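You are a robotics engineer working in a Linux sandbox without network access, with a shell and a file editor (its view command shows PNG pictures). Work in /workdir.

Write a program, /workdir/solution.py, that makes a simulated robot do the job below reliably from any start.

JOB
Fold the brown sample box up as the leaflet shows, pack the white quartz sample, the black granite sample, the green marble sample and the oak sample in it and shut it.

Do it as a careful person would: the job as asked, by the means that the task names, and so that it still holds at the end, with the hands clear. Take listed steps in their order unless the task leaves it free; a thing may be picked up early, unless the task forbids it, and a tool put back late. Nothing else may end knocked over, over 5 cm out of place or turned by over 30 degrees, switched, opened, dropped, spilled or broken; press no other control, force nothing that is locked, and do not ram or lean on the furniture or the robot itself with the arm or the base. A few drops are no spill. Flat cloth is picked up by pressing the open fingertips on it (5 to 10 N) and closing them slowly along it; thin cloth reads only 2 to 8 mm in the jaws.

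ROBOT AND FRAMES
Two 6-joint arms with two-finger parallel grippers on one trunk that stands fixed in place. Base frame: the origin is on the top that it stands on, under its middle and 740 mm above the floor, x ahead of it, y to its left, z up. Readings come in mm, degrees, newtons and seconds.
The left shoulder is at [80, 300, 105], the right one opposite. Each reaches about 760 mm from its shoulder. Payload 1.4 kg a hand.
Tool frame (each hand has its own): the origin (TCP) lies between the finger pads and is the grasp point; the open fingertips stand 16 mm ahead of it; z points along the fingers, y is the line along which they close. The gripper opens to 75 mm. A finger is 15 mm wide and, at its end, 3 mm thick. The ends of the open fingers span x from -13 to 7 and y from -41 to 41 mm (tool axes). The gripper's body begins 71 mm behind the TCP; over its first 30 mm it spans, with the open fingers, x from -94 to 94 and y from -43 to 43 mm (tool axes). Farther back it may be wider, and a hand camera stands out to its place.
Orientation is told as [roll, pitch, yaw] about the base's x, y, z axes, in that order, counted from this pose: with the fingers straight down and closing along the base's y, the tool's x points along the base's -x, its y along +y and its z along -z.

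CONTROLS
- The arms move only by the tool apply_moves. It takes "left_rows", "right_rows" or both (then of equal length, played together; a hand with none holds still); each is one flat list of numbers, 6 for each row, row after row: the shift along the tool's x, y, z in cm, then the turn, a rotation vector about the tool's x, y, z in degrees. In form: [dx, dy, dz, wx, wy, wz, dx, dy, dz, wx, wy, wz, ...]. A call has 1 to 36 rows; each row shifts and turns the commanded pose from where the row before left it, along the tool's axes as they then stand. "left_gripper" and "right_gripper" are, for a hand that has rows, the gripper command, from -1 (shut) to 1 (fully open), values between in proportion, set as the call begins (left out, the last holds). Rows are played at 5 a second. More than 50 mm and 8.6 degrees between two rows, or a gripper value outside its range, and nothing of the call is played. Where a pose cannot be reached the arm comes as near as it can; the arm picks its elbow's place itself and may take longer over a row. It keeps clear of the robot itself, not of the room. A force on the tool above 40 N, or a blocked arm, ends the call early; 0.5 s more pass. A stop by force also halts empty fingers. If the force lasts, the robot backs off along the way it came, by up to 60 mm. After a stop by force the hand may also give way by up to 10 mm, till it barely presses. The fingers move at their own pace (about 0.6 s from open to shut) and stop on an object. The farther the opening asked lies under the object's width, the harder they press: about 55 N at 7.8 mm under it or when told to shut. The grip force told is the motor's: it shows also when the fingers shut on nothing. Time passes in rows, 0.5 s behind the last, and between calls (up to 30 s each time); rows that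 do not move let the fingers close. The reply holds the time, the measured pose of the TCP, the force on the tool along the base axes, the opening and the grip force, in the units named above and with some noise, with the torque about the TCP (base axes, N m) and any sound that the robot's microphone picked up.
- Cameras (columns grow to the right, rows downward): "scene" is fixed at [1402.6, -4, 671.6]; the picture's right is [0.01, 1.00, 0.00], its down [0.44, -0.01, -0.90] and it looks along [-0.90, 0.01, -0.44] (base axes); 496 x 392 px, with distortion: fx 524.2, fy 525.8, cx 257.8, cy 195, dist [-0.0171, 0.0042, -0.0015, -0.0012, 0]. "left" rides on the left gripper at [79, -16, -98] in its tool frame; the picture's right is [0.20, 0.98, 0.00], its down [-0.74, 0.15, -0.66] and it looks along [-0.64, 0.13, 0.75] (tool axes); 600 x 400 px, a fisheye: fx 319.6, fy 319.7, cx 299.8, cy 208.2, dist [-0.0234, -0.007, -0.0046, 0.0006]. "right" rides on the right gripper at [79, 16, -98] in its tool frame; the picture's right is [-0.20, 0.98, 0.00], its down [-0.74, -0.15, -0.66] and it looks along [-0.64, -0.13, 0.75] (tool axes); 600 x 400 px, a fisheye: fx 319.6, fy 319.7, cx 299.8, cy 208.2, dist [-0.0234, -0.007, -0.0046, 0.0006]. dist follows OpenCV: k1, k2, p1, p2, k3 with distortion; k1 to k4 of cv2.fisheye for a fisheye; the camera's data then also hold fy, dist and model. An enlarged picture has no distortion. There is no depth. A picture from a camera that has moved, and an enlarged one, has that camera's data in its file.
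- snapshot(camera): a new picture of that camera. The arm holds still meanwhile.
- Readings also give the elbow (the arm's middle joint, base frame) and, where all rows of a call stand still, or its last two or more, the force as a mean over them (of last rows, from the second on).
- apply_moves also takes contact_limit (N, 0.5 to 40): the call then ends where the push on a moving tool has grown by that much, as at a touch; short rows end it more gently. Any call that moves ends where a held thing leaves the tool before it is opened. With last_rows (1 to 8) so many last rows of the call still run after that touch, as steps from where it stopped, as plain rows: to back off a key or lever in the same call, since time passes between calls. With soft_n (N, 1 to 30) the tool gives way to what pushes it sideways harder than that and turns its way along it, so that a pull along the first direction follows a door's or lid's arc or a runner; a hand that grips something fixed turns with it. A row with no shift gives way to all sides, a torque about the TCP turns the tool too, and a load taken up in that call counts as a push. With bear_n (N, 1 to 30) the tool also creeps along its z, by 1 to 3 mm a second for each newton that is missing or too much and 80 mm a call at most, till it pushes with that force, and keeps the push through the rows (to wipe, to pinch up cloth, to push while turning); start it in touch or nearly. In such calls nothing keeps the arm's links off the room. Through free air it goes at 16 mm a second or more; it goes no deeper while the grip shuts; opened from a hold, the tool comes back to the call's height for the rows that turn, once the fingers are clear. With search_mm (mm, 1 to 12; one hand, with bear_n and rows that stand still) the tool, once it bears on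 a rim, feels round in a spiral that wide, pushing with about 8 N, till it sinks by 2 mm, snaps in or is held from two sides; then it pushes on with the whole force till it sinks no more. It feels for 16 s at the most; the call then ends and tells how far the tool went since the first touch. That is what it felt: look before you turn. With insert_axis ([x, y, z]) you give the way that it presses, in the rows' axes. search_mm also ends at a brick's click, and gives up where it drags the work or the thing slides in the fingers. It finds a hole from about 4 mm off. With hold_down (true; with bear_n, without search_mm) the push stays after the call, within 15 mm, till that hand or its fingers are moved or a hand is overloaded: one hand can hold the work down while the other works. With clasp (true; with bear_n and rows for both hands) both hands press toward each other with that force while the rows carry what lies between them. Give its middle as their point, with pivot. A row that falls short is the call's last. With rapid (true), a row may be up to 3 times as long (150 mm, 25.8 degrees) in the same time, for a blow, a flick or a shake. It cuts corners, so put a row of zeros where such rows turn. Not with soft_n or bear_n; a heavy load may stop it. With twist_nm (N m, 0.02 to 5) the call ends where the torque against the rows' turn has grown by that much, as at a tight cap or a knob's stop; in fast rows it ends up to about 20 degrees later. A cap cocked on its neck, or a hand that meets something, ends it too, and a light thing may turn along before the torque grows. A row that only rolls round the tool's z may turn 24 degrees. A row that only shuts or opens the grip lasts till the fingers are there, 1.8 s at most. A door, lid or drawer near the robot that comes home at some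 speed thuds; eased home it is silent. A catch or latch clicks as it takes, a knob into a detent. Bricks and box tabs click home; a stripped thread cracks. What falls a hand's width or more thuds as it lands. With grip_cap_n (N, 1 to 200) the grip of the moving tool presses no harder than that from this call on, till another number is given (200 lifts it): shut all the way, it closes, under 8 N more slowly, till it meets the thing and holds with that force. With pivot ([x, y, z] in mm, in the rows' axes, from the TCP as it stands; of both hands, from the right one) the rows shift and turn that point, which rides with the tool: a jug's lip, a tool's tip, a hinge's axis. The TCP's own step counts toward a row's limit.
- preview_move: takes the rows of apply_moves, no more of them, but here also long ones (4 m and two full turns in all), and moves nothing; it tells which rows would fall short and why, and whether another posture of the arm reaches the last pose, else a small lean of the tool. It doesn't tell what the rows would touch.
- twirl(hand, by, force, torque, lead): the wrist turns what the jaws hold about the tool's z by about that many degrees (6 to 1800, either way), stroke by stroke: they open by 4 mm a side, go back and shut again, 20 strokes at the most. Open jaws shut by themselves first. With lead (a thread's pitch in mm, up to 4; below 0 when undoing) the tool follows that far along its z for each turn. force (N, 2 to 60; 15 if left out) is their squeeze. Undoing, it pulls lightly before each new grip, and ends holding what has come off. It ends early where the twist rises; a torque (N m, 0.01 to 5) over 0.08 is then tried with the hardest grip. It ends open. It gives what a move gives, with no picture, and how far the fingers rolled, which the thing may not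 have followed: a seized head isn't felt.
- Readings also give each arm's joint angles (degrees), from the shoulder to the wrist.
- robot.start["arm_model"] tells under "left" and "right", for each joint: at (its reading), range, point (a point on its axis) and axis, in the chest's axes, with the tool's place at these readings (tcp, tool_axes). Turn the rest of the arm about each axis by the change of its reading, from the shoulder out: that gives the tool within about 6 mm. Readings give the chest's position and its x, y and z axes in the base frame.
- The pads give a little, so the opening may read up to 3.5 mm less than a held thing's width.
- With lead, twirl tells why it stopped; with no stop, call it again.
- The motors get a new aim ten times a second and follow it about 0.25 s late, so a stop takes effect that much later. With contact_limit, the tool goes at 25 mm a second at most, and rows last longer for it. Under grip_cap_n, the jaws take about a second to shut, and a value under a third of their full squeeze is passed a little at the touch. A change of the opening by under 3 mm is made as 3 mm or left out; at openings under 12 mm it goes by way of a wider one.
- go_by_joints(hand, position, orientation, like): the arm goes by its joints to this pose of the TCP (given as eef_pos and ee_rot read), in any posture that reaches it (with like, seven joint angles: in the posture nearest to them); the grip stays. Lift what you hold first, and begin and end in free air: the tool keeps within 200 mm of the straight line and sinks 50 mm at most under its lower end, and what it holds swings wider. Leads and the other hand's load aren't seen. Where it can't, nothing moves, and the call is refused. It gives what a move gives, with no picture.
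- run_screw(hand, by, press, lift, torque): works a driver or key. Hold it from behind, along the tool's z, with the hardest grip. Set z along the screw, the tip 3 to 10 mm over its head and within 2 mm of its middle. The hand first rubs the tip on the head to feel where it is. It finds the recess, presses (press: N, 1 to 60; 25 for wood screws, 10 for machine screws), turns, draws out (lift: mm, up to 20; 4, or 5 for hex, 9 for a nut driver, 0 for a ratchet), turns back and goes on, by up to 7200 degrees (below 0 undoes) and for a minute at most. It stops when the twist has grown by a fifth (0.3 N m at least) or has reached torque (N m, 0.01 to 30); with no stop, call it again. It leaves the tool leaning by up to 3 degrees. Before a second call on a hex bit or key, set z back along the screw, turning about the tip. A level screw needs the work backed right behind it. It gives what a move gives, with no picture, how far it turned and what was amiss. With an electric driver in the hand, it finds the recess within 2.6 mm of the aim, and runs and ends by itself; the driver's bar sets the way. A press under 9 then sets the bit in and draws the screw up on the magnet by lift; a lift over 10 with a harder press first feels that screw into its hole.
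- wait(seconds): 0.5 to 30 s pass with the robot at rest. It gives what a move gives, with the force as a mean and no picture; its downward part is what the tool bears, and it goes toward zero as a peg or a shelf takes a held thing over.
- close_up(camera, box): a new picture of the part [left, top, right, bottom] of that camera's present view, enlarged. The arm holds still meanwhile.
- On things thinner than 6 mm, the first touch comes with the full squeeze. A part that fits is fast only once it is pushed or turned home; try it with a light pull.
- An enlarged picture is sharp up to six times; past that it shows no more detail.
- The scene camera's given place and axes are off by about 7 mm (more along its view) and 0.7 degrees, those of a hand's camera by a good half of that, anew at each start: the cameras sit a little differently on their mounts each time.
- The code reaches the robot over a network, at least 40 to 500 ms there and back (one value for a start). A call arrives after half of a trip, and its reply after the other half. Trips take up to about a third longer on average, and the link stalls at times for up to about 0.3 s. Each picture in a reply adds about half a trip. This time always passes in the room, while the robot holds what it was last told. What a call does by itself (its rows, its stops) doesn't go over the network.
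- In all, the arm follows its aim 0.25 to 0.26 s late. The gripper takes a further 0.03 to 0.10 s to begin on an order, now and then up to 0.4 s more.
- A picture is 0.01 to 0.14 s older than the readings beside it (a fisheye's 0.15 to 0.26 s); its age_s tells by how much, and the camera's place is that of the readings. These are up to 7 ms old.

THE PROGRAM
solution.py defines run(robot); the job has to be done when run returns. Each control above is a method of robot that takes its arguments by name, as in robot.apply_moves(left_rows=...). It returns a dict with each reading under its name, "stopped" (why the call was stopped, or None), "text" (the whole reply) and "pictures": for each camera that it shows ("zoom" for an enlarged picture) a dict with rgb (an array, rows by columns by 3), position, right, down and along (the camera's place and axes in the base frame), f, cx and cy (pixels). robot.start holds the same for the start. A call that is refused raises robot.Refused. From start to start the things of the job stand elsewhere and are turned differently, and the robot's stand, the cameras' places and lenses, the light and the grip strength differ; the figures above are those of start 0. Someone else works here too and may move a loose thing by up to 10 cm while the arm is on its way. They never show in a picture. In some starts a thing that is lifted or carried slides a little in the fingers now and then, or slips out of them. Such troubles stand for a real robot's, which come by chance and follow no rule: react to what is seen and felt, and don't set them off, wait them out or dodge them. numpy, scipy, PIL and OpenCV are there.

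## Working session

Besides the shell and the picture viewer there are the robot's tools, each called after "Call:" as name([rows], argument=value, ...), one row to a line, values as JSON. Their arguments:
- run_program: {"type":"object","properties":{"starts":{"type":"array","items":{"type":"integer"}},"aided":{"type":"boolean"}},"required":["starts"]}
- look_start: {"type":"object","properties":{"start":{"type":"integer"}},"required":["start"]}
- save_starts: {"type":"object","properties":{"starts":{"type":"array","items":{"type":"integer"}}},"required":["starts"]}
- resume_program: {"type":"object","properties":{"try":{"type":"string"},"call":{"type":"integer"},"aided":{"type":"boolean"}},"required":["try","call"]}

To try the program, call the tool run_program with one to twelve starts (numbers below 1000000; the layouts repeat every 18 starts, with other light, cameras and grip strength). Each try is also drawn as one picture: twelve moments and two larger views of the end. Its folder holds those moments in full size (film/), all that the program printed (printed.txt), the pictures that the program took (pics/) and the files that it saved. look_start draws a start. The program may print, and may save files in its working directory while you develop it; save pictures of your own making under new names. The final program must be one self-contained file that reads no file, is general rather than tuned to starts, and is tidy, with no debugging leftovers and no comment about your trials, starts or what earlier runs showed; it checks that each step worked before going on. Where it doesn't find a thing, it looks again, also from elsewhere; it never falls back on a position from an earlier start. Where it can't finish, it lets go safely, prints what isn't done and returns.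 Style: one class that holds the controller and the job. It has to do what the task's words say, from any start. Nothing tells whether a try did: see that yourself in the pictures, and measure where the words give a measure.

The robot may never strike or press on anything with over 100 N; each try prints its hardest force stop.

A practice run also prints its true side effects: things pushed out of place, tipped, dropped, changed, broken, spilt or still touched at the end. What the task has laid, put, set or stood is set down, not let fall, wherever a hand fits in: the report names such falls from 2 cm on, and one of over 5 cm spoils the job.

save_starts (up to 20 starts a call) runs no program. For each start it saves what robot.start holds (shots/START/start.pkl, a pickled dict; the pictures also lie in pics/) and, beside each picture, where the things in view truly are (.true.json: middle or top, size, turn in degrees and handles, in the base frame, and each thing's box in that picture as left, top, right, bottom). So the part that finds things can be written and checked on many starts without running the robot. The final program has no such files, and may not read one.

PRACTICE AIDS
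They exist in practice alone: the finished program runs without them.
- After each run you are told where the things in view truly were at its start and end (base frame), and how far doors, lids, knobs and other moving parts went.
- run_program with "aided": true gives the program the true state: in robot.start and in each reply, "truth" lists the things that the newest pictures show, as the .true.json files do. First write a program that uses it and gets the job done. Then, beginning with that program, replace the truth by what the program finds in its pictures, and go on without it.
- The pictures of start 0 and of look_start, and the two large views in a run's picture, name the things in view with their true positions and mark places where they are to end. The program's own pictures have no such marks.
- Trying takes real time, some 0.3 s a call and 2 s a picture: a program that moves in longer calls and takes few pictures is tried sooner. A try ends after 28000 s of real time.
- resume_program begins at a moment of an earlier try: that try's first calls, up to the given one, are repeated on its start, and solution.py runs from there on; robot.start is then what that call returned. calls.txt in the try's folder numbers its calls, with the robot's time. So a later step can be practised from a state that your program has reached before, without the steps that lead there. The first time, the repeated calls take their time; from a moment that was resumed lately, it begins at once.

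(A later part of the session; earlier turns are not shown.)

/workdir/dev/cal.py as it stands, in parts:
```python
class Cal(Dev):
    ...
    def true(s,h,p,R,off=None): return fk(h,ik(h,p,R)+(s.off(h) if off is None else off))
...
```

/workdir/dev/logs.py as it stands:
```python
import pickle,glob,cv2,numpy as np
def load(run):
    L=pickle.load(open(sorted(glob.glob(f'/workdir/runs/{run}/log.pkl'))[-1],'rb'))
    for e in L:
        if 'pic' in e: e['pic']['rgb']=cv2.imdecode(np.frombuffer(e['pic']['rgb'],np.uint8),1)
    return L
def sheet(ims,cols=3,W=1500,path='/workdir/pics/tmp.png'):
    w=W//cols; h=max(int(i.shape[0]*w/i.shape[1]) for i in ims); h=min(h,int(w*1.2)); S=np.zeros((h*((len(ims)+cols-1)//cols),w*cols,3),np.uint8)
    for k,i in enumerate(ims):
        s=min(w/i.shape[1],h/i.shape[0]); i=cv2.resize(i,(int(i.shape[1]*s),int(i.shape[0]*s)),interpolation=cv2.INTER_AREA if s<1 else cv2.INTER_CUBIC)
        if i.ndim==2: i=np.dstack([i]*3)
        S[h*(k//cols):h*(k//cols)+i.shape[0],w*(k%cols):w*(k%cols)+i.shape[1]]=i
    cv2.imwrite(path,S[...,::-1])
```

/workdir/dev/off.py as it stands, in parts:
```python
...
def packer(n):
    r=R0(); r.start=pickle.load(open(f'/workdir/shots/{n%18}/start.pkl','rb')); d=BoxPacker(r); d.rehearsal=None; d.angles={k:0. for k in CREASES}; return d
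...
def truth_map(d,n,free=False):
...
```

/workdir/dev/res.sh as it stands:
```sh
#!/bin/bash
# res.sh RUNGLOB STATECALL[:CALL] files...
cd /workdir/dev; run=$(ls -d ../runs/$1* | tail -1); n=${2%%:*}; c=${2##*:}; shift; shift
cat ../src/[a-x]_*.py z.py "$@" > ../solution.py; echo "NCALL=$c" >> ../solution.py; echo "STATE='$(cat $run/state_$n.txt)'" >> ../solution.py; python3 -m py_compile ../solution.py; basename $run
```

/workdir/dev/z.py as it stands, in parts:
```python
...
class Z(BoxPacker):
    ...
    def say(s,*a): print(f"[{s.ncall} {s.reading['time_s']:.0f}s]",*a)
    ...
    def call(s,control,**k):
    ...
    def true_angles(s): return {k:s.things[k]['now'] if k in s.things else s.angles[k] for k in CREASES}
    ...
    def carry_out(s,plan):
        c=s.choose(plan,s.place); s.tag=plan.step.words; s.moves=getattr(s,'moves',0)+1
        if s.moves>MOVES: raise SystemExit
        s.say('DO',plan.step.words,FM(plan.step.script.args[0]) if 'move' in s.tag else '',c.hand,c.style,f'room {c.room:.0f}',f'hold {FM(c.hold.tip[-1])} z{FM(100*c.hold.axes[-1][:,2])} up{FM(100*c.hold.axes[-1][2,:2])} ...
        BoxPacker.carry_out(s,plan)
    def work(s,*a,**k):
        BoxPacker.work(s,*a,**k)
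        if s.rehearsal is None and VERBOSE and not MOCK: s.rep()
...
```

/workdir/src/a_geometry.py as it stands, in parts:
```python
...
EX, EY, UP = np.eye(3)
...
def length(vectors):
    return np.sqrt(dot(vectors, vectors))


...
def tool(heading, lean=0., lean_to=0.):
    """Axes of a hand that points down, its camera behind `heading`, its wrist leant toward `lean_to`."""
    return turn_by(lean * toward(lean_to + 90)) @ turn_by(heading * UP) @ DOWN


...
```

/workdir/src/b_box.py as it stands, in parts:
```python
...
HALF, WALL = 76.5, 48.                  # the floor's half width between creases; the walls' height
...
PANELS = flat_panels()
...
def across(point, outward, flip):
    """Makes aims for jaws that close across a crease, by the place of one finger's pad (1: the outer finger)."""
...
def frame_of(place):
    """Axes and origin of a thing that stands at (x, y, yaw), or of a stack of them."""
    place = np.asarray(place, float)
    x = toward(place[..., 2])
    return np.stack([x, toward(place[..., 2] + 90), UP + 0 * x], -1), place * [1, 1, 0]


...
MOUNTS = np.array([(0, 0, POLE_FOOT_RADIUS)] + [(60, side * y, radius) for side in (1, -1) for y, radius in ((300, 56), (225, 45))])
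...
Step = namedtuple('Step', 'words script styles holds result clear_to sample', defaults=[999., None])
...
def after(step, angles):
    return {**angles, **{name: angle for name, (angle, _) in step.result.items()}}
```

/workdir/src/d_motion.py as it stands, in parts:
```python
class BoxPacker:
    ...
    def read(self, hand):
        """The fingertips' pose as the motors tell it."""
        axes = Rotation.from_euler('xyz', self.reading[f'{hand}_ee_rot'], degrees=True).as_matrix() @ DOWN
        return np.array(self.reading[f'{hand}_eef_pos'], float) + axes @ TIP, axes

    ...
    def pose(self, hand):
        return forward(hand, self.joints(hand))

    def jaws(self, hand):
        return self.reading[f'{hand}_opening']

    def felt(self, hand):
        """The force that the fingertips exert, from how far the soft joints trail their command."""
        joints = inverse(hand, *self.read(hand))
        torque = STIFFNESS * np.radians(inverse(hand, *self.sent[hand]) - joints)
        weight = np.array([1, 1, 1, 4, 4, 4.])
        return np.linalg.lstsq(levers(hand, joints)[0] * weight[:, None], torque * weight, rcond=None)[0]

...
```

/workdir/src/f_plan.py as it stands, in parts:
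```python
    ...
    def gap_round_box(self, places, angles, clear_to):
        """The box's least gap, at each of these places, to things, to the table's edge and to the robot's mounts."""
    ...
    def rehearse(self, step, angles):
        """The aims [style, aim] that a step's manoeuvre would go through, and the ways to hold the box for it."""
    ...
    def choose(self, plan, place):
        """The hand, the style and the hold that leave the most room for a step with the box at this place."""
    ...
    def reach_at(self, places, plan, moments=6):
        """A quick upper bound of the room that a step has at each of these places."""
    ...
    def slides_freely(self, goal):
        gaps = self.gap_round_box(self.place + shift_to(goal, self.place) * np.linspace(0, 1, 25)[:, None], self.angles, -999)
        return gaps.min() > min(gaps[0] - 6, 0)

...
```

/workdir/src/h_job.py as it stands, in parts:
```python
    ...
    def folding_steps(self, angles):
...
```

```bash
cd /workdir; grep -E "^[a-zA-Z]+ +[0-9]+s " runs/038_start6/printed.txt | cut -c1-120 | tail -32 | head -24; grep -E "^[a-zA-Z]+ +[0-9]+s " runs/037_start6/printed.txt | cut -c1-120 | tail -12
```

```text
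slide  251s LFE=90 IW=64 WT=87 FW=88 LS=89 RFE=90 RS=89 LBE=74 RBE=69 | 283 -48 2 74 0 in -24.2 3.8 op 32.2 F [ 0.1  0.4
slide  252s LFE=90 IW=64 WT=86 FW=88 LS=89 RFE=90 RS=89 LBE=74 RBE=69 | 280 -50 2 74 0 in -26.5 6.7 op 32.5 F [0.2 0.5 0
pinch  254s LFE=90 IW=81 WT=78 FW=88 LS=88 RFE=90 RS=88 LBE=74 RBE=69 | 278 -48 2 75 0 in -22.5 7.9 op 26.4 F [0. 0. 0.]
pinch  256s LFE=90 IW=83 WT=82 FW=89 LS=89 RFE=90 RS=89 LBE=74 RBE=69 | 275 -47 2 75 0 in -19.9 8.0 op 20.5 F [-0.  -0.1
pinch  257s LFE=90 IW=87 WT=80 FW=89 LS=88 RFE=90 RS=88 LBE=74 RBE=69 | 274 -47 2 75 0 in -18.8 8.4 op 18.6 F [ 0.  -0.1
pinch  258s LFE=90 IW=92 WT=77 FW=89 LS=88 RFE=90 RS=88 LBE=74 RBE=69 | 274 -47 2 75 0 in -18.0 8.4 op 17.1 F [ 0.  -0.1
pinch  260s LFE=90 IW=104 WT=75 FW=90 LS=88 RFE=90 RS=88 LBE=74 RBE=69 | 271 -46 2 75 0 in -15.5 9.0 op 12.4 F [0. 0. 0.
up     261s LFE=90 IW=103 WT=76 FW=90 LS=88 RFE=90 RS=88 LBE=74 RBE=69 | 273 -46 2 75 0 in -10.6 16.9 op 12.4 F [-0.1 -0
grip   262s LFE=90 IW=104 WT=76 FW=90 LS=89 RFE=90 RS=89 LBE=74 RBE=69 | 273 -46 2 75 0 in -9.7 17.1 op 8.7 F [-0.1 -0.2
push   264s LFE=90 IW=104 WT=76 FW=90 LS=89 RFE=90 RS=89 LBE=74 RBE=69 | 274 -46 2 75 0 in -9.2 16.0 op 8.7 F [ 0.  -0.5
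push   265s LFE=90 IW=104 WT=76 FW=90 LS=89 RFE=90 RS=89 LBE=74 RBE=69 | 274 -46 2 75 0 in -9.5 15.3 op 8.7 F [  0.2  -0
push   266s LFE=90 IW=104 WT=76 FW=90 LS=89 RFE=90 RS=89 LBE=74 RBE=69 | 274 -46 2 75 0 in -10.2 14.6 op 8.7 F [  0.3  -
push   267s LFE=90 IW=104 WT=76 FW=90 LS=89 RFE=90 RS=89 LBE=74 RBE=69 | 274 -46 2 75 0 in -10.0 13.9 op 8.7 F [  0.5  -
push   268s LFE=90 IW=104 WT=77 FW=90 LS=89 RFE=90 RS=89 LBE=74 RBE=69 | 274 -46 2 75 0 in -10.0 13.2 op 8.7 F [  0.6  -
open   272s LFE=90 IW=102 WT=77 FW=90 LS=89 RFE=90 RS=89 LBE=74 RBE=69 | 274 -47 2 75 0 in -12.3 15.3 op 15.8 F [-0.  -0
open   273s LFE=90 IW=102 WT=77 FW=90 LS=89 RFE=90 RS=89 LBE=74 RBE=69 | 274 -47 2 75 0 in -18.7 15.3 op 29.8 F [-0.  -0
off    276s LFE=90 IW=102 WT=77 FW=90 LS=89 RFE=90 RS=89 LBE=74 RBE=69 | 274 -47 2 75 0 in -18.4 88.4 op 29.8 F [ 0.  -0
roll   245s LFE=93 IW=33 WT=88 FW=91 LS=89 RFE=93 RS=89 LBE=74 RBE=69 | 281 -46 2 73 0 in -33.9 30.9 op 45.6 F [ 0.3 -1.
roll   246s LFE=93 IW=34 WT=96 FW=91 LS=90 RFE=93 RS=90 LBE=74 RBE=69 | 281 -46 2 73 0 in -33.5 23.1 op 45.6 F [ 0.3 -0.
down   247s LFE=90 IW=40 WT=98 FW=90 LS=90 RFE=91 RS=90 LBE=74 RBE=69 | 281 -46 2 73 0 in -27.9 23.3 op 30.1 F [0. 0. 0.
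down   250s LFE=90 IW=65 WT=95 FW=89 LS=90 RFE=90 RS=90 LBE=74 RBE=69 | 277 -46 2 74 0 in -19.3 22.3 op 18.9 F [0. 0. 0.
slide  251s LFE=90 IW=64 WT=87 FW=88 LS=89 RFE=90 RS=89 LBE=74 RBE=69 | 284 -48 2 74 0 in -26.6 2.1 op 32.2 F [ 0.1  0.2
slide  252s LFE=90 IW=64 WT=87 FW=88 LS=89 RFE=90 RS=89 LBE=74 RBE=69 | 284 -49 2 74 0 in -27.5 4.5 op 32.2 F [0.1 0.4 0
pinch  254s LFE=90 IW=75 WT=88 FW=89 LS=89 RFE=90 RS=89 LBE=74 RBE=69 | 280 -47 3 74 1 in -20.8 5.1 op 22.9 F [0. 0. 0.]
pinch  255s LFE=90 IW=109 WT=70 FW=90 LS=88 RFE=90 RS=88 LBE=74 RBE=69 | 279 -47 2 74 0 in -15.1 5.4 op 18.3 F [0. 0. 0.
pinch  256s LFE=90 IW=109 WT=70 FW=90 LS=88 RFE=90 RS=88 LBE=74 RBE=69 | 279 -47 2 74 0 in -11.7 6.3 op 13.3 F [-0.1 -0.
pinch  257s LFE=90 IW=109 WT=71 FW=90 LS=88 RFE=90 RS=88 LBE=74 RBE=69 | 279 -47 2 74 0 in -8.3 6.6 op 9.3 F [-0.1 -0.  
pinch  259s LFE=90 IW=109 WT=71 FW=90 LS=88 RFE=90 RS=88 LBE=74 RBE=69 | 279 -47 2 74 0 in -7.4 6.4 op 8.7 F [-0.1 -0.  
off    262s LFE=82 IW=58 WT=50 FW=55 LS=82 RFE=83 RS=81 LBE=74 RBE=69 | 287 -50 2 74 0 in -12.8 87.0 op 23.6 F [0.1 0.4 
```

```bash
cd /workdir; cat > dev/e39.py <<'EOF'
TRIES=1; STAY=True
def exact(self,tag=''):
    if self.rehearsal is None:
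        T=self.true_angles(); h=self.worker; self.say(tag,'FW %.1f WT %.1f IW %.1f sum %.1f'%(T['front wall'],T['wall top'],T['inner wall'],T['front wall']+T['wall top']+T['inner wall']),'op',self.jaws(h),'f',self.reading[f'{h}_finger_force'],'z %.1f F %.1f'%(self.pose(h)[0][2],self.felt(h)[2]))
def squeeze(self,force,n=6):
    if self.rehearsal is None:
        self.call('apply_moves',**{f'{self.worker}_rows':[0.]*6*n,f'{self.worker}_gripper':-1.},grip_cap_n=force); exact(self,f'cap {force}')
VERBOSE=False
def tabs(self, flip):
    at = across(-HALF * EY + 12 * tool(90 * flip - 90)[:, 0], -EY, flip)
    def astride(high, jaws, push=0): return at(-3.3 - max(jaws - 12, 0) / 2, high, jaws, 0, (0, -push), 0)
    self.work(astride(80,30), still=2)
    self.work(astride(12,30), mm=15); self.work(astride(12,18), mm=15)
    for j in (11,10.3,9.6):
        self.work(astride(12,j), still=6); exact(self,f'ask {j}'); self.work(astride(12,16), still=1); exact(self,'open')
    for f in (4,7,11,16):
        self.work(astride(20,16), still=1)
        squeeze(self,f); self.work(astride(8,0,1.2*f),mm=4); exact(self,'slid'); self.work(astride(8,16), still=2); exact(self,'open')
    self.work(astride(80,20), mm=15)
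def get_ready(s):
    Z0.get_ready(s)
    s.carry_out(s.rehearse(Step('tabs',partial(tabs,s),{'right':[(1,)]},partial(presses,[(0,25)],15),{}),s.angles)); raise SystemExit
Z0=Z
class Z(Z0): get_ready=get_ready
EOF
dev/res.sh 073 353 e39.py
```

```text
073_start0
```

Call:
resume_program(try="073_start0", call=353, aided=true)

```text
start 0: the program ran to its end; ended at 898 s after 34 calls; force stops 0; side effects: none; picture: runs/076_start0/film.png
truly, at the start (base frame, mm): brown sample box middle [181.0, -24.0, 2.0], turned 44.0 degrees; white quartz sample middle [527.0, 187.0, 14.0], turned -154.0 degrees; brown sample box inside top [179.0, -23.0, 3.0], turned 44.0 degrees; black granite sample middle [410.0, 230.0, 14.0], turned -154.0 degrees; green marble sample middle [458.0, 147.0, 14.0], turned -146.0 degrees; oak sample middle [479.0, 270.0, 14.0], turned -153.0 degrees; blue sample tray middle [469.0, 209.0, 6.0], turned -150.0 degrees; brown sample box inner wall middle [288.0, -136.0, 2.0], turned to 0.0 degrees (shut 90.0, open 0.0); brown sample box wall top middle [269.0, -116.0, 2.0], turned to -0.0 degrees (shut 90.0, open 0.0); brown sample box front wall middle [250.0, -97.0, 2.0], turned to -0.0 degrees (shut 90.0, open 0.0); brown sample box left front ear middle [179.0, -167.0, 2.0], turned to -0.0 degrees (shut 90.0, open 0.0); brown sample box right back ear middle [183.0, 118.0, 2.0], turned to 0.0 degrees (shut 90.0, open 0.0); brown sample box right front ear middle [324.0, -28.0, 2.0], turned to -0.0 degrees (shut 90.0, open 0.0); brown sample box right side middle [253.0, 46.0, 2.0], turned to -0.0 degrees (shut 90.0, open 0.0); brown sample box right lid wing middle [107.0, 182.0, 2.0], turned to 0.0 degrees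 (shut 90.0, open 0.0); brown sample box left side middle [108.0, -94.0, 2.0], turned to -0.0 degrees (shut 90.0, open 0.0)
truly, at the end (base frame, mm): brown sample box middle [315.0, 45.0, 2.0], turned 43.0 degrees; white quartz sample middle [527.0, 187.0, 14.0], turned -154.0 degrees; brown sample box inside top [314.0, 47.0, 3.0], turned 43.0 degrees; black granite sample middle [410.0, 230.0, 14.0], turned -154.0 degrees; green marble sample middle [458.0, 147.0, 14.0], turned -146.0 degrees; oak sample middle [479.0, 270.0, 14.0], turned -153.0 degrees; brown sample box wall top middle [365.0, -9.0, 50.0], turned to 83.7 degrees (shut 90.0, open 0.0); brown sample box inner wall middle [362.0, -6.0, 27.0], turned to 95.4 degrees (shut 90.0, open 0.0); brown sample box front wall middle [367.0, -11.0, 26.0], turned to 89.4 degrees (shut 90.0, open 0.0); brown sample box left front ear middle [330.0, -41.0, 26.0], turned to 89.6 degrees (shut 90.0, open 0.0); brown sample box left back ear middle [229.0, 65.0, 26.0], turned to 90.4 degrees (shut 90.0, open 0.0); brown sample box right back ear middle [302.0, 132.0, 26.0], turned to 92.1 degrees (shut 90.0, open 0.0); brown sample box right front ear middle [400.0, 24.0, 26.0], turned to 89.6 degrees (shut 90.0, open 0.0); brown sample box back wall middle [246.0, 119.0, 2.0], turned to 0.0 degrees (shut 90.0, open 0.0); brown sample box left side middle [259.0, -7.0, 26.0], turned to 88.9 degrees (shut 90.0, open 0.0); brown sample box right side middle [371.0, 98.0, 26.0], turned to 88.9 degrees (shut 90.0, open 0.0)
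truly, parts that move: brown sample box inner wall turns from 90 (shut) to 0 (open) degrees: 0 at the start, 0 to 109.6 on the way, 95.4 at the end; brown sample box wall top turns from 90 (shut) to 0 (open) degrees: -0 at the start, -0 to 84.2 on the way, 83.7 at the end; brown sample box front wall turns from 90 (shut) to 0 (open) degrees: -0 at the start, -0 to 90 on the way, 89.4 at the end; brown sample box left front ear turns from 90 (shut) to 0 (open) degrees: -0 at the start, -0 to 89.9 on the way, 89.6 at the end; brown sample box right back ear turns from 90 (shut) to 0 (open) degrees: 0 at the start, 0 to 92.2 on the way, 92.1 at the end; brown sample box right front ear turns from 90 (shut) to 0 (open) degrees: -0 at the start, -0 to 89.9 on the way, 89.6 at the end; brown sample box right side turns from 90 (shut) to 0 (open) degrees: -0 at the start, -0 to 88.9 on the way, 88.9 at the end; brown sample box right lid wing turns from 90 (shut) to 0 (open) degrees: 0 at the start, 0 to 0.1 on the way, 0.1 at the end
[353 829s] DO tabs  right (1,) room 26 hold 0,25,2 z-0,-62,-79 up-44,-44
[356 833s] track at 312,48,43 err -2,-4,-1 s0.56/339 l0.52/186
[360 843s] track at 314,46,43 err -4,-2,-1 s0.46/273 r0.46/152
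[364 853s] ask 11 FW 89.5 WT 70.1 IW 104.8 sum 264.4 op 12.4 f 7.2 z 13.5 F -0.6
[365 854s] open FW 89.4 WT 70.1 IW 104.8 sum 264.3 op 16.4 f 0.1 z 13.6 F -0.7
[366 856s] ask 10.3 FW 89.7 WT 69.9 IW 106.6 sum 266.2 op 11.2 f 6.4 z 13.5 F -0.6
[367 858s] open FW 89.6 WT 69.9 IW 106.5 sum 266.0 op 16.4 f 0.0 z 13.7 F -0.7
[368 860s] ask 9.6 FW 89.9 WT 69.5 IW 108.9 sum 268.3 op 10.0 f 7.3 z 13.6 F -0.7
[369 862s] open FW 89.8 WT 69.5 IW 108.9 sum 268.2 op 16.0 f 0.1 z 13.4 F -0.6
[371 866s] cap 4 FW 90.0 WT 70.5 IW 109.6 sum 270.1 op 8.4 f 39.3 z 19.1 F 0.3
[372 867s] slid FW 90.0 WT 70.6 IW 109.5 sum 270.1 op 8.4 f 39.1 z 17.6 F -8.5
[373 869s] open FW 89.6 WT 75.8 IW 103.1 sum 268.5 op 15.6 f 0.1 z 8.0 F -0.1
[375 873s] cap 7 FW 89.7 WT 78.0 IW 102.4 sum 270.1 op 9.2 f 10.9 z 17.5 F 1.0
[376 875s] heard: click, click
[376 875s] slid FW 89.6 WT 80.8 IW 99.6 sum 270.0 op 9.2 f 8.0 z 13.3 F -10.4
[377 877s] open FW 89.5 WT 80.7 IW 98.4 sum 268.6 op 16.4 f 0.0 z 5.0 F 1.1
[379 881s] cap 11 FW 89.7 WT 81.1 IW 99.4 sum 270.2 op 8.8 f 23.4 z 17.4 F 0.9
[380 883s] slid FW 89.6 WT 81.1 IW 99.4 sum 270.1 op 8.8 f 23.5 z 14.5 F -15.7
[381 885s] open FW 89.5 WT 80.9 IW 98.2 sum 268.6 op 16.0 f 0.0 z 4.7 F 1.3
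[383 889s] cap 16 FW 89.7 WT 81.6 IW 98.9 sum 270.2 op 9.2 f 14.8 z 19.5 F 0.1
[384 891s] slid FW 89.6 WT 84.2 IW 96.3 sum 270.1 op 9.6 f 15.2 z 8.2 F -19.2
[385 893s] open FW 89.4 WT 83.7 IW 95.4 sum 268.5 op 16.0 f 0.0 z 4.8 F 1.2
[387 898s] END cpu 4
```

```bash
cd /workdir; for r in runs/061* runs/063*; do echo $r; grep -A7 -E "DO move" $r/printed.txt | grep -vE "measure|^--" | cut -c1-130 | head -34; done | head -120
```

```text
runs/061_start0
[23 59s] DO move the box 300,-80,50 left (0, 225, 5) room 40 
[26 81s] track at 181,-24,44 err -5,-1,-0 s0.60/364 l0.35/201
[27 85s]    -1,0,77 e-1,0,-1 F0,0,0 op60  | | box 4,-3,0
[28 87s]    -1,1,3 e-1,1,0 F0,-0,-9 op60  | | box 4,-3,0
[29 92s]    51,-118,2 e-1,8,-1 F1,-3,-9 op60  | | box 44,-86,4
[30 94s]    50,-125,76 e-2,1,-2 F0,-0,1 op60  | | box 44,-86,4
[33 100s] track at 267,-57,48 err 27,-33,-0 s0.34/386 r0.21/283
[33 100s] OVERRIDE place
[33 100s] DO move the box 300,-80,50 left (0, 270, 25) room 40 
[36 108s] track at 267,-57,48 err -7,-2,-0 s0.60/366 l0.34/157
[37 112s]    1,2,78 e1,2,-0 F-0,-0,-0 op60  | | box 6,-4,0
[38 114s]    -1,1,6 e-1,1,3 F0,-1,-10 op60  | | box 6,-4,0
[39 117s]    7,-27,5 e-4,17,2 F1,-6,-13 op60  | | box 11,-25,1
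[40 120s]    9,-41,74 e-2,3,-4 F0,0,1 op60  | | box 11,-27,1
[43 124s] track at 288,-69,49 err -7,-2,-0 s0.60/381 r0.50/281
[43 124s] DO move the box 300,-80,50 left (0, 270, 25) room 40 
[46 133s] track at 288,-69,49 err -7,-2,-0 s0.60/365 l0.34/156
[47 137s]    0,2,78 e0,2,-0 F-0,-0,-0 op60  | | box 6,-4,0
[48 139s]    0,1,6 e0,1,3 F-0,-1,-11 op60  | | box 6,-4,0
[49 142s]    2,-2,5 e-4,17,2 F1,-6,-13 op60  | | box 7,-6,0
[50 144s]    5,-17,75 e-1,3,-3 F0,0,1 op60  | | box 6,-9,0
[53 149s] track at 292,-72,49 err -7,-1,-0 s0.61/383 r0.50/280
[198 506s] DO move the box 300,60,40 left (0, 270, 25) room 40 
[201 516s] track at 297,-63,38 err -5,-2,-0 s0.59/334 l0.41/175
[202 520s]    2,1,77 e2,1,-1 F-0,0,0 op60  | | box 5,-1,0
[203 522s]    1,0,5 e1,0,2 F-0,-1,-10 op59  | | box 5,-1,0
[204 527s]    82,88,5 e-1,-7,2 F2,3,-8 op60  | | box 68,65,4
[205 529s]    83,97,73 e-0,3,-5 F0,1,2 op60  | | box 67,66,4
[208 534s] track at 305,28,42 err -4,-2,-1 s0.58/357 r0.47/294
[208 534s] DO move the box 300,60,40 left (0, 0, 5) room 40 
[211 542s] track at 305,28,42 err -4,-2,-1 s0.59/341 l0.36/248
[212 545s]    2,3,77 e2,3,-1 F-0,0,0 op60  | | box 4,-1,1
[213 548s]    3,2,2 e3,2,-1 F-0,-0,-9 op59  | | box 4,-1,1
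[214 551s]    20,25,3 e-1,-2,-0 F2,2,-9 op59  | | box 21,19,2
runs/061_start3
[23 56s] DO move the box 200,-80,160 left (0, 135, 25) room 40 
[26 80s] track at 250,-185,131 err 2,-1,0 s0.57/321 l0.46/204
[27 83s]    1,-1,81 e1,-1,3 F-0,0,-1 op60  | | box 3,1,-0
[28 85s]    0,-0,5 e0,-0,2 F-0,0,-10 op60  | | box 3,1,-0
[29 88s]    105,-27,6 e-9,4,3 F4,-1,-8 op60  | | box 79,-21,16
[30 90s]    114,-32,74 e-0,-0,-4 F1,-0,2 op60  | | box 79,-21,16
[34 92s] track at 216,-113,147 err 4,-2,0 s0.23/263 l0.26/294 s0.26/137
[34 92s] DO move the box 240,-120,-180 left (0, 135, 25) room 40 
[37 103s] track at 216,-113,147 err 5,-2,0 s0.53/284 l0.45/210
[38 106s]    2,0,80 e2,0,2 F-0,0,-1 op60  | | box 5,1,-0
[39 109s]    1,-0,5 e1,-0,2 F-1,0,-10 op60  | | box 5,1,-0
[40 112s]    -17,1,7 e2,7,4 F-3,-1,-10 op60  | | box 5,1,-0
[41 114s]    -20,-4,74 e-1,2,-4 F0,-0,1 op60  | | box 5,1,-0
[45 116s] track at 216,-113,147 err 5,-2,0 s0.52/271 l0.44/220 s0.48/155
[45 116s] DO move the box 240,-120,-180 left (0, 135, 25) room 40 
[48 127s] track at 216,-113,147 err 5,-2,0 s0.53/281 l0.45/210
[49 131s]    -1,-1,79 e-1,-1,1 F-0,0,-0 op60  | | box 5,1,-0
[50 133s]    -0,0,5 e-0,0,2 F-0,0,-10 op60  | | box 5,1,-0
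[51 136s]    -19,-0,6 e0,6,3 F-3,-1,-10 op60  | | box 5,1,1
[52 138s]    -18,-4,73 e1,2,-5 F0,-0,2 op60  | | box 5,1,1
[56 140s] track at 216,-113,148 err 5,-2,-0 s0.52/273 l0.45/220 s0.48/155
[56 140s] DO move the box 240,-120,-180 left (0, 135, 25) room 40 
[59 151s] track at 216,-113,148 err 5,-2,-0 s0.53/281 l0.45/210
[60 154s]    -1,-2,80 e-1,-2,2 F-0,0,-1 op60  | | box 5,1,0
[61 156s]    1,-0,5 e1,-0,2 F-1,0,-10 op60  | | box 5,1,0
[62 159s]    -18,1,6 e1,7,3 F-3,-1,-10 op60  | | box 5,1,0
[63 161s]    -16,-6,77 e4,-0,-1 F-0,-0,0 op60  | | box 5,1,0
[67 164s] track at 216,-113,148 err 5,-2,-0 s0.52/273 l0.44/218 s0.48/155
[67 164s] DO move the box 240,-120,-180 left (0, 135, 25) room 40 
[70 174s] track at 216,-113,148 err 5,-2,-0 s0.54/281 l0.45/210
[71 177s]    -1,-1,80 e-1,-1,2 F-0,0,-1 op60  | | box 5,1,0
[72 180s]    0,-1,5 e0,-1,2 F-1,0,-10 op60  | | box 5,1,0
[73 182s]    -18,0,6 e1,6,3 F-3,-1,-10 op60  | | box 5,1,0
[74 185s]    -16,-6,74 e3,-0,-4 F0,-0,1 op60  | | box 5,1,0
runs/061_start6
[29 78s] DO move the box 260,-120,130 left (0, 225, 25) room 40 
[32 95s] track at 239,-90,73 err -7,-0,-1 s0.56/376 l0.43/197
[33 98s]    0,3,78 e0,3,0 F-0,-0,-0 op60  | | box 3,-6,1
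[34 100s]    -0,3,6 e-0,3,3 F-1,-1,-11 op60  | | box 3,-6,1
[35 103s]    -18,-27,6 e1,8,3 F-2,-4,-11 op60  | | box -10,-22,6
[36 105s]    -20,-32,74 e-0,4,-4 F0,-0,1 op60  | | box -11,-22,6
[40 108s] track at 250,-108,78 err -7,-0,-1 s0.27/394 l0.18/224 s0.31/218
[40 108s] DO move the box 220,-100,150 right (0, 0, 5) room 40 
[43 120s] track at 250,-108,78 err -7,-0,-1 s0.57/373 r0.43/211
[44 124s]    -1,-1,79 e-1,-1,1 F0,0,-1 op60  | | box 2,-7,1
[45 126s]    -1,1,2 e-1,1,-1 F0,-0,-8 op60  | | box 2,-7,1
[46 128s]    -11,18,3 e-14,-6,0 F2,4,-10 op60  | | box 22,15,3
[47 130s]    0,22,76 e-3,-2,-2 F0,1,1 op60  | | box 26,16,3
[51 138s] track at 233,-80,80 err -8,-1,-1 s0.30/353 l0.28/224 s0.31/215
[51 138s] DO move the box 220,-100,150 left (0, 135, 25) room 40 
[54 150s] track at 233,-80,80 err -8,0,-1 s0.55/365 l0.41/235
[55 153s]    0,1,77 e0,1,-1 F0,0,1 op60  | | box 1,-8,1
[56 155s]    0,-0,7 e0,-0,4 F-1,0,-10 op60  | | box 1,-8,1
[57 158s]    -3,-1,8 e18,-3,5 F-7,-0,-14 op60  | | box -26,0,-4
[58 160s]    -17,1,75 e3,-0,-3 F-0,0,1 op60  | | box -30,2,-5
[62 162s] track at 218,-109,74 err -8,-0,-1 s0.30/336 l0.21/251 s0.29/236
[62 162s] DO move the box 220,-100,150 left (0, 180, 25) room 40 
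[65 172s] track at 218,-109,74 err -8,0,-1 s0.56/375 l0.50/233
[66 174s]    1,1,77 e1,1,-1 F-0,0,0 op60  | | box 2,-8,1
[67 177s]    1,1,6 e1,1,3 F-1,-0,-11 op60  | | box 2,-8,1
[68 180s]    32,10,7 e20,16,4 F-1,-4,-15 op60  | | box 1,-8,1
[69 182s]    13,-5,74 e2,2,-4 F0,0,1 op60  | | box -2,-12,0
[73 184s] track at 221,-115,73 err -9,1,-1 s0.30/332 l0.22/265 s0.29/239
[73 184s] DO move the box 220,-100,150 right (0, 0, 5) room 40 
[76 195s] track at 221,-115,73 err -9,0,-1 s0.56/380 r0.42/211
[77 198s]    -1,-0,80 e-1,-0,2 F0,-0,-1 op60  | | box 2,-9,1
[78 200s]    -2,1,2 e-2,1,-1 F0,-0,-9 op60  | | box 2,-9,1
[79 203s]    15,-8,3 e-1,-5,-0 F3,1,-8 op60  | | box 39,-4,6
[80 205s]    13,-5,78 e-3,-2,-0 F0,1,0 op60  | | box 39,-4,6
runs/061_start9
[29 78s] DO move the box 300,-100,60 right (0, 0, 5) room 40 
[32 100s] track at 307,-93,17 err 2,-4,-0 s0.54/344 r0.38/209
[33 103s]    0,1,78 e0,1,0 F0,-0,-0 op60  | | box -1,5,0
[34 105s]    1,-0,3 e1,-0,0 F0,0,-9 op60  | | box -1,5,0
[35 108s]    -18,0,3 e-8,0,-0 F-1,-0,-9 op60  | | box -3,5,1
[36 110s]    -11,0,77 e-1,-0,-1 F0,-0,1 op60  | | box -3,5,1
[40 112s] track at 305,-94,18 err 1,-4,0 s0.32/281 r0.33/243 s0.28/187
[40 112s] DO move the box 300,-100,60 right (0, 0, 5) room 40 
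[43 123s] track at 305,-94,18 err 0,-3,0 s0.54/346 r0.40/213
[44 126s]    -0,1,79 e-0,1,1 F-0,-0,-1 op60  | | box 1,3,-0
[45 128s]    -1,2,3 e-1,2,0 F0,-0,-9 op60  | | box 1,3,-0
[46 131s]    -20,-2,3 e-14,-1,-0 F0,-1,-10 op60  | | box 1,3,-0
[47 133s]    -7,-1,75 e-2,0,-3 F0,-0,1 op60  | | box 2,3,1
[51 135s] track at 306,-94,19 err -1,-3,-1 s0.32/281 r0.33/244 s0.28/187
```

```bash
cd /workdir; cat dev/mock.py dev/zm.py; python3 - <<'EOF'
import json,glob
f=sorted(glob.glob('shots/0/pics/*scene*.true.json'))[0]
t=json.load(open(f)); t=t['things'] if isinstance(t,dict) else t
for x in t:
    if 'sample box' not in x['name']: print({k:v for k,v in x.items()})
EOF
```

```text
# dry run of solution.py on a perfect robot (no physics): mock.py [func] [start]
import sys,pickle,json,copy,numpy as np,os,io,contextlib
from scipy.spatial.transform import Rotation as Ro
sys.path.insert(0,'/workdir/dev'); from util import truth
D=np.diag([-1.,1,-1])
class M:
    class Refused(Exception): pass
    def __init__(s,n):
        s.start=pickle.load(open(f'/workdir/shots/{n}/start.pkl','rb')); s.r={k:v for k,v in s.start.items() if k!='pictures'}; s.r['text']=''; s.r['stopped']=None
        s.start['truth']=list(truth(n).values()); s.pics=s.start['pictures']; s.n=n
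    def out(s): s.r['time_s']+=1; return copy.deepcopy(s.r)
    def go_by_joints(s,hand,position,orientation): s.r[hand+'_eef_pos']=position; s.r[hand+'_ee_rot']=orientation; return s.out()
    def apply_moves(s,**k):
        for h in('left','right'):
            if h+'_gripper' in k: s.r[h+'_opening']=(k[h+'_gripper']+1)*37.5; assert h+'_rows' in k
            if h+'_rows' in k:
                p=np.array(s.r[h+'_eef_pos'],float); R=Ro.from_euler('xyz',s.r[h+'_ee_rot'],degrees=True).as_matrix()@D
                rows=np.reshape(k[h+'_rows'],(-1,6)); assert len(rows)<=36
                for w in rows:
                    assert np.linalg.norm(w[:3])<5 and np.linalg.norm(w[3:])<8.6
                    p=p+R@w[:3]*10; R=R@Ro.from_rotvec(np.radians(w[3:])).as_matrix()
                s.r[h+'_eef_pos']=list(p); s.r[h+'_ee_rot']=list(Ro.from_matrix(R@D).as_euler('xyz',degrees=True))
        s.r['time_s']+=len(rows)/5
        return s.out()
    def wait(s,seconds): s.r['time_s']+=seconds; return s.out()
    def snapshot(s,camera): return dict(s.out(),pictures={camera:s.pics[camera]})
    def close_up(s,camera,box): return dict(s.out(),pictures={'zoom':s.pics[camera]})
os.makedirs('/tmp/mock',exist_ok=True); os.chdir('/tmp/mock')
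g={}; exec(compile(open('/workdir/solution.py').read(),'solution.py','exec'),g)
g['MOCK']=True
for n in (eval('['+sys.argv[2]+']') if len(sys.argv)>2 else [6]):
    m=M(n); print('--- start',n)
    if g.get('STATE'):
        st=pickle.loads(bytes.fromhex(g['STATE']))
        for h,(p,R) in st['sent'].items(): m.go_by_joints(h,list(p-R@g['TIP']),list(Ro.from_matrix(R@D).as_euler('xyz',degrees=True)))
        m.start=m.out()
    g[sys.argv[1] if len(sys.argv)>1 else 'run'](m); print('time %.0f'%m.r['time_s'])
# mock overrides: truth instead of pictures
import sys; sys.path.insert(0,'/workdir/dev')
def _ready(s):
    g={}; exec(open('/workdir/dev/off.py').read(),g); n=s.robot.n
    s.map_table=lambda shots: g['truth_map'](s,n)
    s.find_box=lambda shots: None; s.find_samples=lambda names: []
    s.blocks_in=lambda shot,mid,reach: [(min(s.samples.values(),key=lambda p:length((p-mid)[:2])),np.zeros(4))]
    s.save=lambda: None
    BoxPacker.get_ready(s); s.jaws=lambda h: 45 if s.carrying else s.reading[h+'_opening']
Z.get_ready=_ready
{'name': 'white quartz sample', 'centre': [527.0, 187.0, 14.0], 'size': [45.0, 45.0, 20.0], 'yaw': -154.0, 'tilt': 0, 'foot_top_z': [4.0, 24.0], 'box': [338, 279, 370, 305]}
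{'name': 'black granite sample', 'centre': [410.0, 230.0, 14.0], 'size': [45.0, 45.0, 20.0], 'yaw': -154.0, 'tilt': 0, 'foot_top_z': [4.0, 24.0], 'box': [350, 249, 379, 270]}
{'name': 'green marble sample', 'centre': [458.0, 147.0, 14.0], 'size': [45.0, 45.0, 20.0], 'yaw': -146.0, 'tilt': 0, 'foot_top_z': [4.0, 24.0], 'box': [315, 260, 345, 284]}
{'name': 'oak sample', 'centre': [479.0, 270.0, 14.0], 'size': [45.0, 45.0, 19.0], 'yaw': -153.0, 'tilt': 0, 'foot_top_z': [4.0, 23.0], 'box': [374, 266, 405, 290]}
{'name': 'blue sample tray', 'centre': [469.0, 209.0, 6.0], 'size': [180.0, 200.0, 11.0], 'yaw': -150.0, 'tilt': 0, 'foot_top_z': [0.0, 11.0], 'box': [299, 245, 421, 317]}
```

```bash
cd /workdir; cat dev/off.py; cat dev/t_chain.py; cat dev/t_w2.py
```

```text
# offline: load src, truth maps
import sys,glob,pickle,time; sys.path.insert(0,'/workdir/dev')
from util import truth as _truth
exec(compile(''.join(open(f).read() for f in sorted(glob.glob('/workdir/src/[a-x]_*.py'))),'src','exec'))
np.set_printoptions(precision=1,suppress=True,linewidth=200)
class R0: pass
def packer(n):
    r=R0(); r.start=pickle.load(open(f'/workdir/shots/{n%18}/start.pkl','rb')); d=BoxPacker(r); d.rehearsal=None; d.angles={k:0. for k in CREASES}; return d
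def rect(t,size=None):
    B,o=frame_of([*t['centre'][:2],t['yaw']]); p=(CELLS-o)@B; s=size or t['size']; return (abs(p[...,0])<s[0]/2)&(abs(p[...,1])<s[1]/2)
def truth_map(d,n,free=False):
    T=_truth(n); b=T['brown sample box']; d.place=np.array([*b['centre'][:2],b['yaw']]); d.T=T
    c=TRAYS.get(n)
    if 'blue sample tray' not in T: T['blue sample tray']=dict(centre=c[:2],yaw=c[2],size=(180,200))
    t=T['blue sample tray']; B,o=frame_of([*t['centre'][:2],t['yaw']])
    d.samples={k:np.array([*(o+B@p)[:2],t['yaw']+y]) for k,p,y in (('white quartz',(-39,48,0),-4),('black granite',(40,-48,0),-4),('green marble',(40,48,0),4),('oak',(-39,-48,0),-3))}
    tall=rect(T['box leaflet']) if n in(5,13) else CELLS[...,0]>9999
    thing=tall|rect(T['blue sample tray']) if not free else CELLS[...,0]>9999
    void=(CELLS@toward(-50)>410) if n not in(5,13) and not free else CELLS[...,0]<-90
    d.to_tall,d.to_thing,d.to_void=distances_to(tall&(not free)),distances_to(thing),distances_to(void)
def plans(d,steps):
    out=[]; a=dict(d.angles)
    for s in steps:
        out.append(d.rehearse(s,a)); a={**a,**{k:v[0] for k,v in s.result.items()}}
    return out,a
TRAYS={3:(492,-5,45),2:(425,118,-127),4:(511,129,-11),6:(354,201,-172),7:(387,206,148),8:(462,63,143)}
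from logs import load,sheet
def shots_of(d,L):
    out=[]
    for e in L:
        d.reading=e['reading']; out.append(d.shot_of(e['tag'].split()[-1],e['pic']))
    return out
def overlay(d,shot,state=None,sc=1):
    im=shot.picture['rgb'].copy(); im[shot.clear==0]=im[shot.clear==0]//2+np.array([0,60,0],np.uint8)
    im=cv2.resize(im,None,fx=sc,fy=sc,interpolation=cv2.INTER_CUBIC)
    l,w=d.sighting(shot,d.state() if state is None else state)
    for (u,v),k in zip(l.points[w>0],l.dark[w>0]): cv2.circle(im,(int(((u+.5)*sc-.5)*8),int(((v+.5)*sc-.5)*8)),6,(255,0,0) if k else (0,0,255),-1,shift=3)
    return im
def cal(d,L,S):
    b=L[0]['things']['box']; tp=np.array([*b['centre'][:2],b['yaw']],float)
    for h in HANDS:
        m=mount_error([s for s in S if s.camera==h],75.2); d.mount[h]=ZERO if m is None else m
    d.place=tp
    for k in [5,8,6,9,0,7,10,3,4]:
        if k<len(S):
            f=d.aligned(S[k])
            if f.match>.2: d.take_in(f)
def mapim(d):
    im=np.full((*d.to_thing.shape,3),200,np.uint8); im[d.to_void<0]=40; im[d.to_thing<0]=(230,160,60); im[d.to_tall<0]=(220,40,40); im[d.tray]=(40,80,220)
    im=cv2.resize(im,None,fx=4,fy=4,interpolation=cv2.INTER_NEAREST)
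    def px(p): return (int((p[1]+805)*.4),int((p[0]+305)*.4))
    B,o=frame_of(d.place)
    for p in card_points(d.angles)[1]@B.T+o: cv2.circle(im,px(p),1,(0,0,0),-1)
    for k,t in d.TT.items():
        if k in('box leaflet','blue sample tray') and 'size' in t:
            B,o=frame_of([*t['centre'][:2],t.get('yaw',0)]); cv2.polylines(im,[np.array([px(o+B@[a*t['size'][0]/2,b*t['size'][1]/2,0]) for a,b in((1,1),(1,-1),(-1,-1),(-1,1))])],True,(0,160,0),2)
    return im[::-1,::-1]
exec(open('/workdir/dev/off.py').read())
for n in eval('['+sys.argv[1]+']'):
    d=packer(n); truth_map(d,n); P,a=plans(d,d.folding_steps()); d.angles=a; s=f'{n:2d} '; T=0
    try: P+=plans(d,[d.packing_step(k,a) for k in SLOTS]+d.shutting_steps()[:1])[0]
    except RuntimeError as e: print(n,e); continue
    for i,p in enumerate(P):
        d.angles=p.angles; r=min(d.choose(p,d.place).room,d.gap_round_box(d.place[None],p.angles,p.step.clear_to)[0])
        if r<LEAST:
            t=time.time()
            try:
                goal=d.find_place(P[i:8] if i<8 else P[i:])
                for k in range(8):
                    d.place=d.move_toward(goal).step.script.args[0]; s+='>'
                    if apart(d.place,goal)<1: break
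                else: s+='STUCK'
            except RuntimeError as e: s+=f' !!{e} at {d.place} step {i}!!'; d.place=goal
            T+=time.time()-t; s+='(%d,%d,%d)'%tuple(d.place)
        c=d.choose(p,d.place); s+=' %s%d'%((c.hand or '?')[0],min(c.room,d.gap_round_box(d.place[None],p.angles,p.step.clear_to)[0]))
    print(s,'%.0fs'%T,flush=True)
exec(open('/workdir/dev/off.py').read())
def mapim(d):
    im=np.full((*d.to_thing.shape,3),200,np.uint8); im[d.to_void<0]=40; im[d.to_thing<0]=(230,160,60); im[d.to_tall<0]=(220,40,40); im[d.tray]=(40,80,220)
    im=cv2.resize(im,None,fx=4,fy=4,interpolation=cv2.INTER_NEAREST)
    def px(p): return (int((p[1]+805)*.4),int((p[0]+305)*.4))
    B,o=frame_of(d.place)
    for p in card_points(d.angles)[1]@B.T+o: cv2.circle(im,px(p),1,(0,0,0),-1)
    for k,t in d.TT.items():
        if k in('box leaflet','blue sample tray') and 'size' in t:
            B,o=frame_of([*t['centre'][:2],t.get('yaw',0)]); cv2.polylines(im,[np.array([px(o+B@[a*t['size'][0]/2,b*t['size'][1]/2,0]) for a,b in((1,1),(1,-1),(-1,-1),(-1,1))])],True,(0,160,0),2)
    return im[::-1,::-1]
ims=[]
for n in (0,3,5,7,9,13):
    d=packer(n); S0=[d.shot_of(h,d.reading['pictures'][h]) for h in HANDS]; L=load(f'060_start{n}'); S=shots_of(d,L); cal(d,L,S); d.TT=L[-1]['things']
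    d.map_table(S0+S); ims.append(mapim(d)); print(n,d.tray_middle())
sheet(ims,3,1900)
```

```bash
cd /workdir; cat > dev/t_first.py <<'EOF'
exec(open('/workdir/dev/off.py').read())
ims=[]
for n in range(18):
    d=packer(n); truth_map(d,n); S=list(d.folding_steps(d.angles))[:2]; s=f'{n:2d} {d.place} '
    for st in S:
        p=d.rehearse(st,d.angles); c=d.choose(p,d.place); a=after(st,d.angles)
        s+=f"| {c.hand} {c.room:.0f} box {d.gap_round_box(d.place[None],a,130)[0]:.0f} "
        # nearest translation
        G=np.array([(x,y,0) for x in range(-140,141,20) for y in range(-140,141,20)],float); B,o=frame_of(d.place); G=G[np.argsort(length(G))]
        for g in G:
            pl=d.place+B@g
            if d.gap_round_box(pl[None],a,130)[0]>8 and d.slides_freely(pl) and d.reach_at(pl[None],p)[0]>10 and d.choose(p,pl).room>10: s+=f'{g[:2]}'; break
        else: s+='none'
    print(s,flush=True)
    im=np.full((*d.to_thing.shape,3),200,np.uint8); im[d.to_void<0]=40; im[d.to_thing<0]=(230,160,60); im[d.to_tall<0]=(220,40,40)
    im=cv2.resize(im,None,fx=4,fy=4,interpolation=cv2.INTER_NEAREST)
    def px(p): return (int((p[1]+805)*.4),int((p[0]+305)*.4))
    B,o=frame_of(d.place)
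    for k,P in PANELS.items(): cv2.polylines(im,[np.array([px(o+B@[x,y,0]) for x,y in P.outline])],True,(0,0,200) if k=='floor' else (0,0,0),1)
    for x,y,r in MOUNTS: cv2.circle(im,px((x,y)),int(r*.4),(0,120,0),2)
    im=np.ascontiguousarray(im[::-1,::-1][100:440,140:520]); cv2.putText(im,str(n),(5,25),0,.9,(0,0,0),2); ims.append(im)
sheet(ims,6,1900)
EOF
OMP_NUM_THREADS=1 python3 dev/t_first.py
```

```text
 0 [181. -24.  44.] | right -2 box -18 [ 20. -20.]| left 31 box -36 [ 40. -40.]
 1 [280. -74.  75.] | right 30 box 9 [0. 0.]| left 21 box 31 [0. 0.]
 2 [ 234. -144.  136.] | right 9 box 6 [  0. -20.]| left -5 box 5 none
 3 [ 250. -185.  131.] | None -15 box -5 [60.  0.]| left 5 box -4 none
 4 [270. -59.  39.] | right 14 box 45 [0. 0.]| left 19 box 55 [0. 0.]
 5 [ 244.   43. -115.] | left 4 box 15 [ 0. 20.]| right 21 box 25 [0. 0.]
 6 [239. -90.  73.] | right 30 box 51 [0. 0.]| left 21 box 18 [0. 0.]
 7 [ 158. -195.  139.] | None -15 box -36 [ 20. -80.]| None -15 box -36 none
 8 [ 280. -238.   28.] | right 1 box -52 [40. 80.]| right 4 box -52 [  0. 140.]
 9 [307. -93.  17.] | right -4 box 5 [-20. 120.]| right -13 box 5 [-60.  20.]
10 [ 245. -124.  178.] | right 18 box 14 [0. 0.]| left -5 box 23 none
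11 [ 172. -108.   32.] | None -15 box 4 [60.  0.]| left 10 box 2 [ 20. -20.]
12 [ 172. -105.   48.] | right -7 box 23 [20.  0.]| left 21 box -5 [20.  0.]
13 [174. -13.  -3.] | None -15 box 7 none| left -8 box 0 none
14 [ 303. -185.   10.] | right -6 box -31 none| right 4 box -31 [-40.  20.]
15 [192. -73.  35.] | right 4 box 1 [20.  0.]| left 13 box -9 [  0. -20.]
16 [ 193. -126.   29.] | None -15 box 27 none| left 8 box 1 [20.  0.]
17 [ 259. -203.  173.] | right -9 box -31 [  0. -80.]| None -15 box -37 none
```

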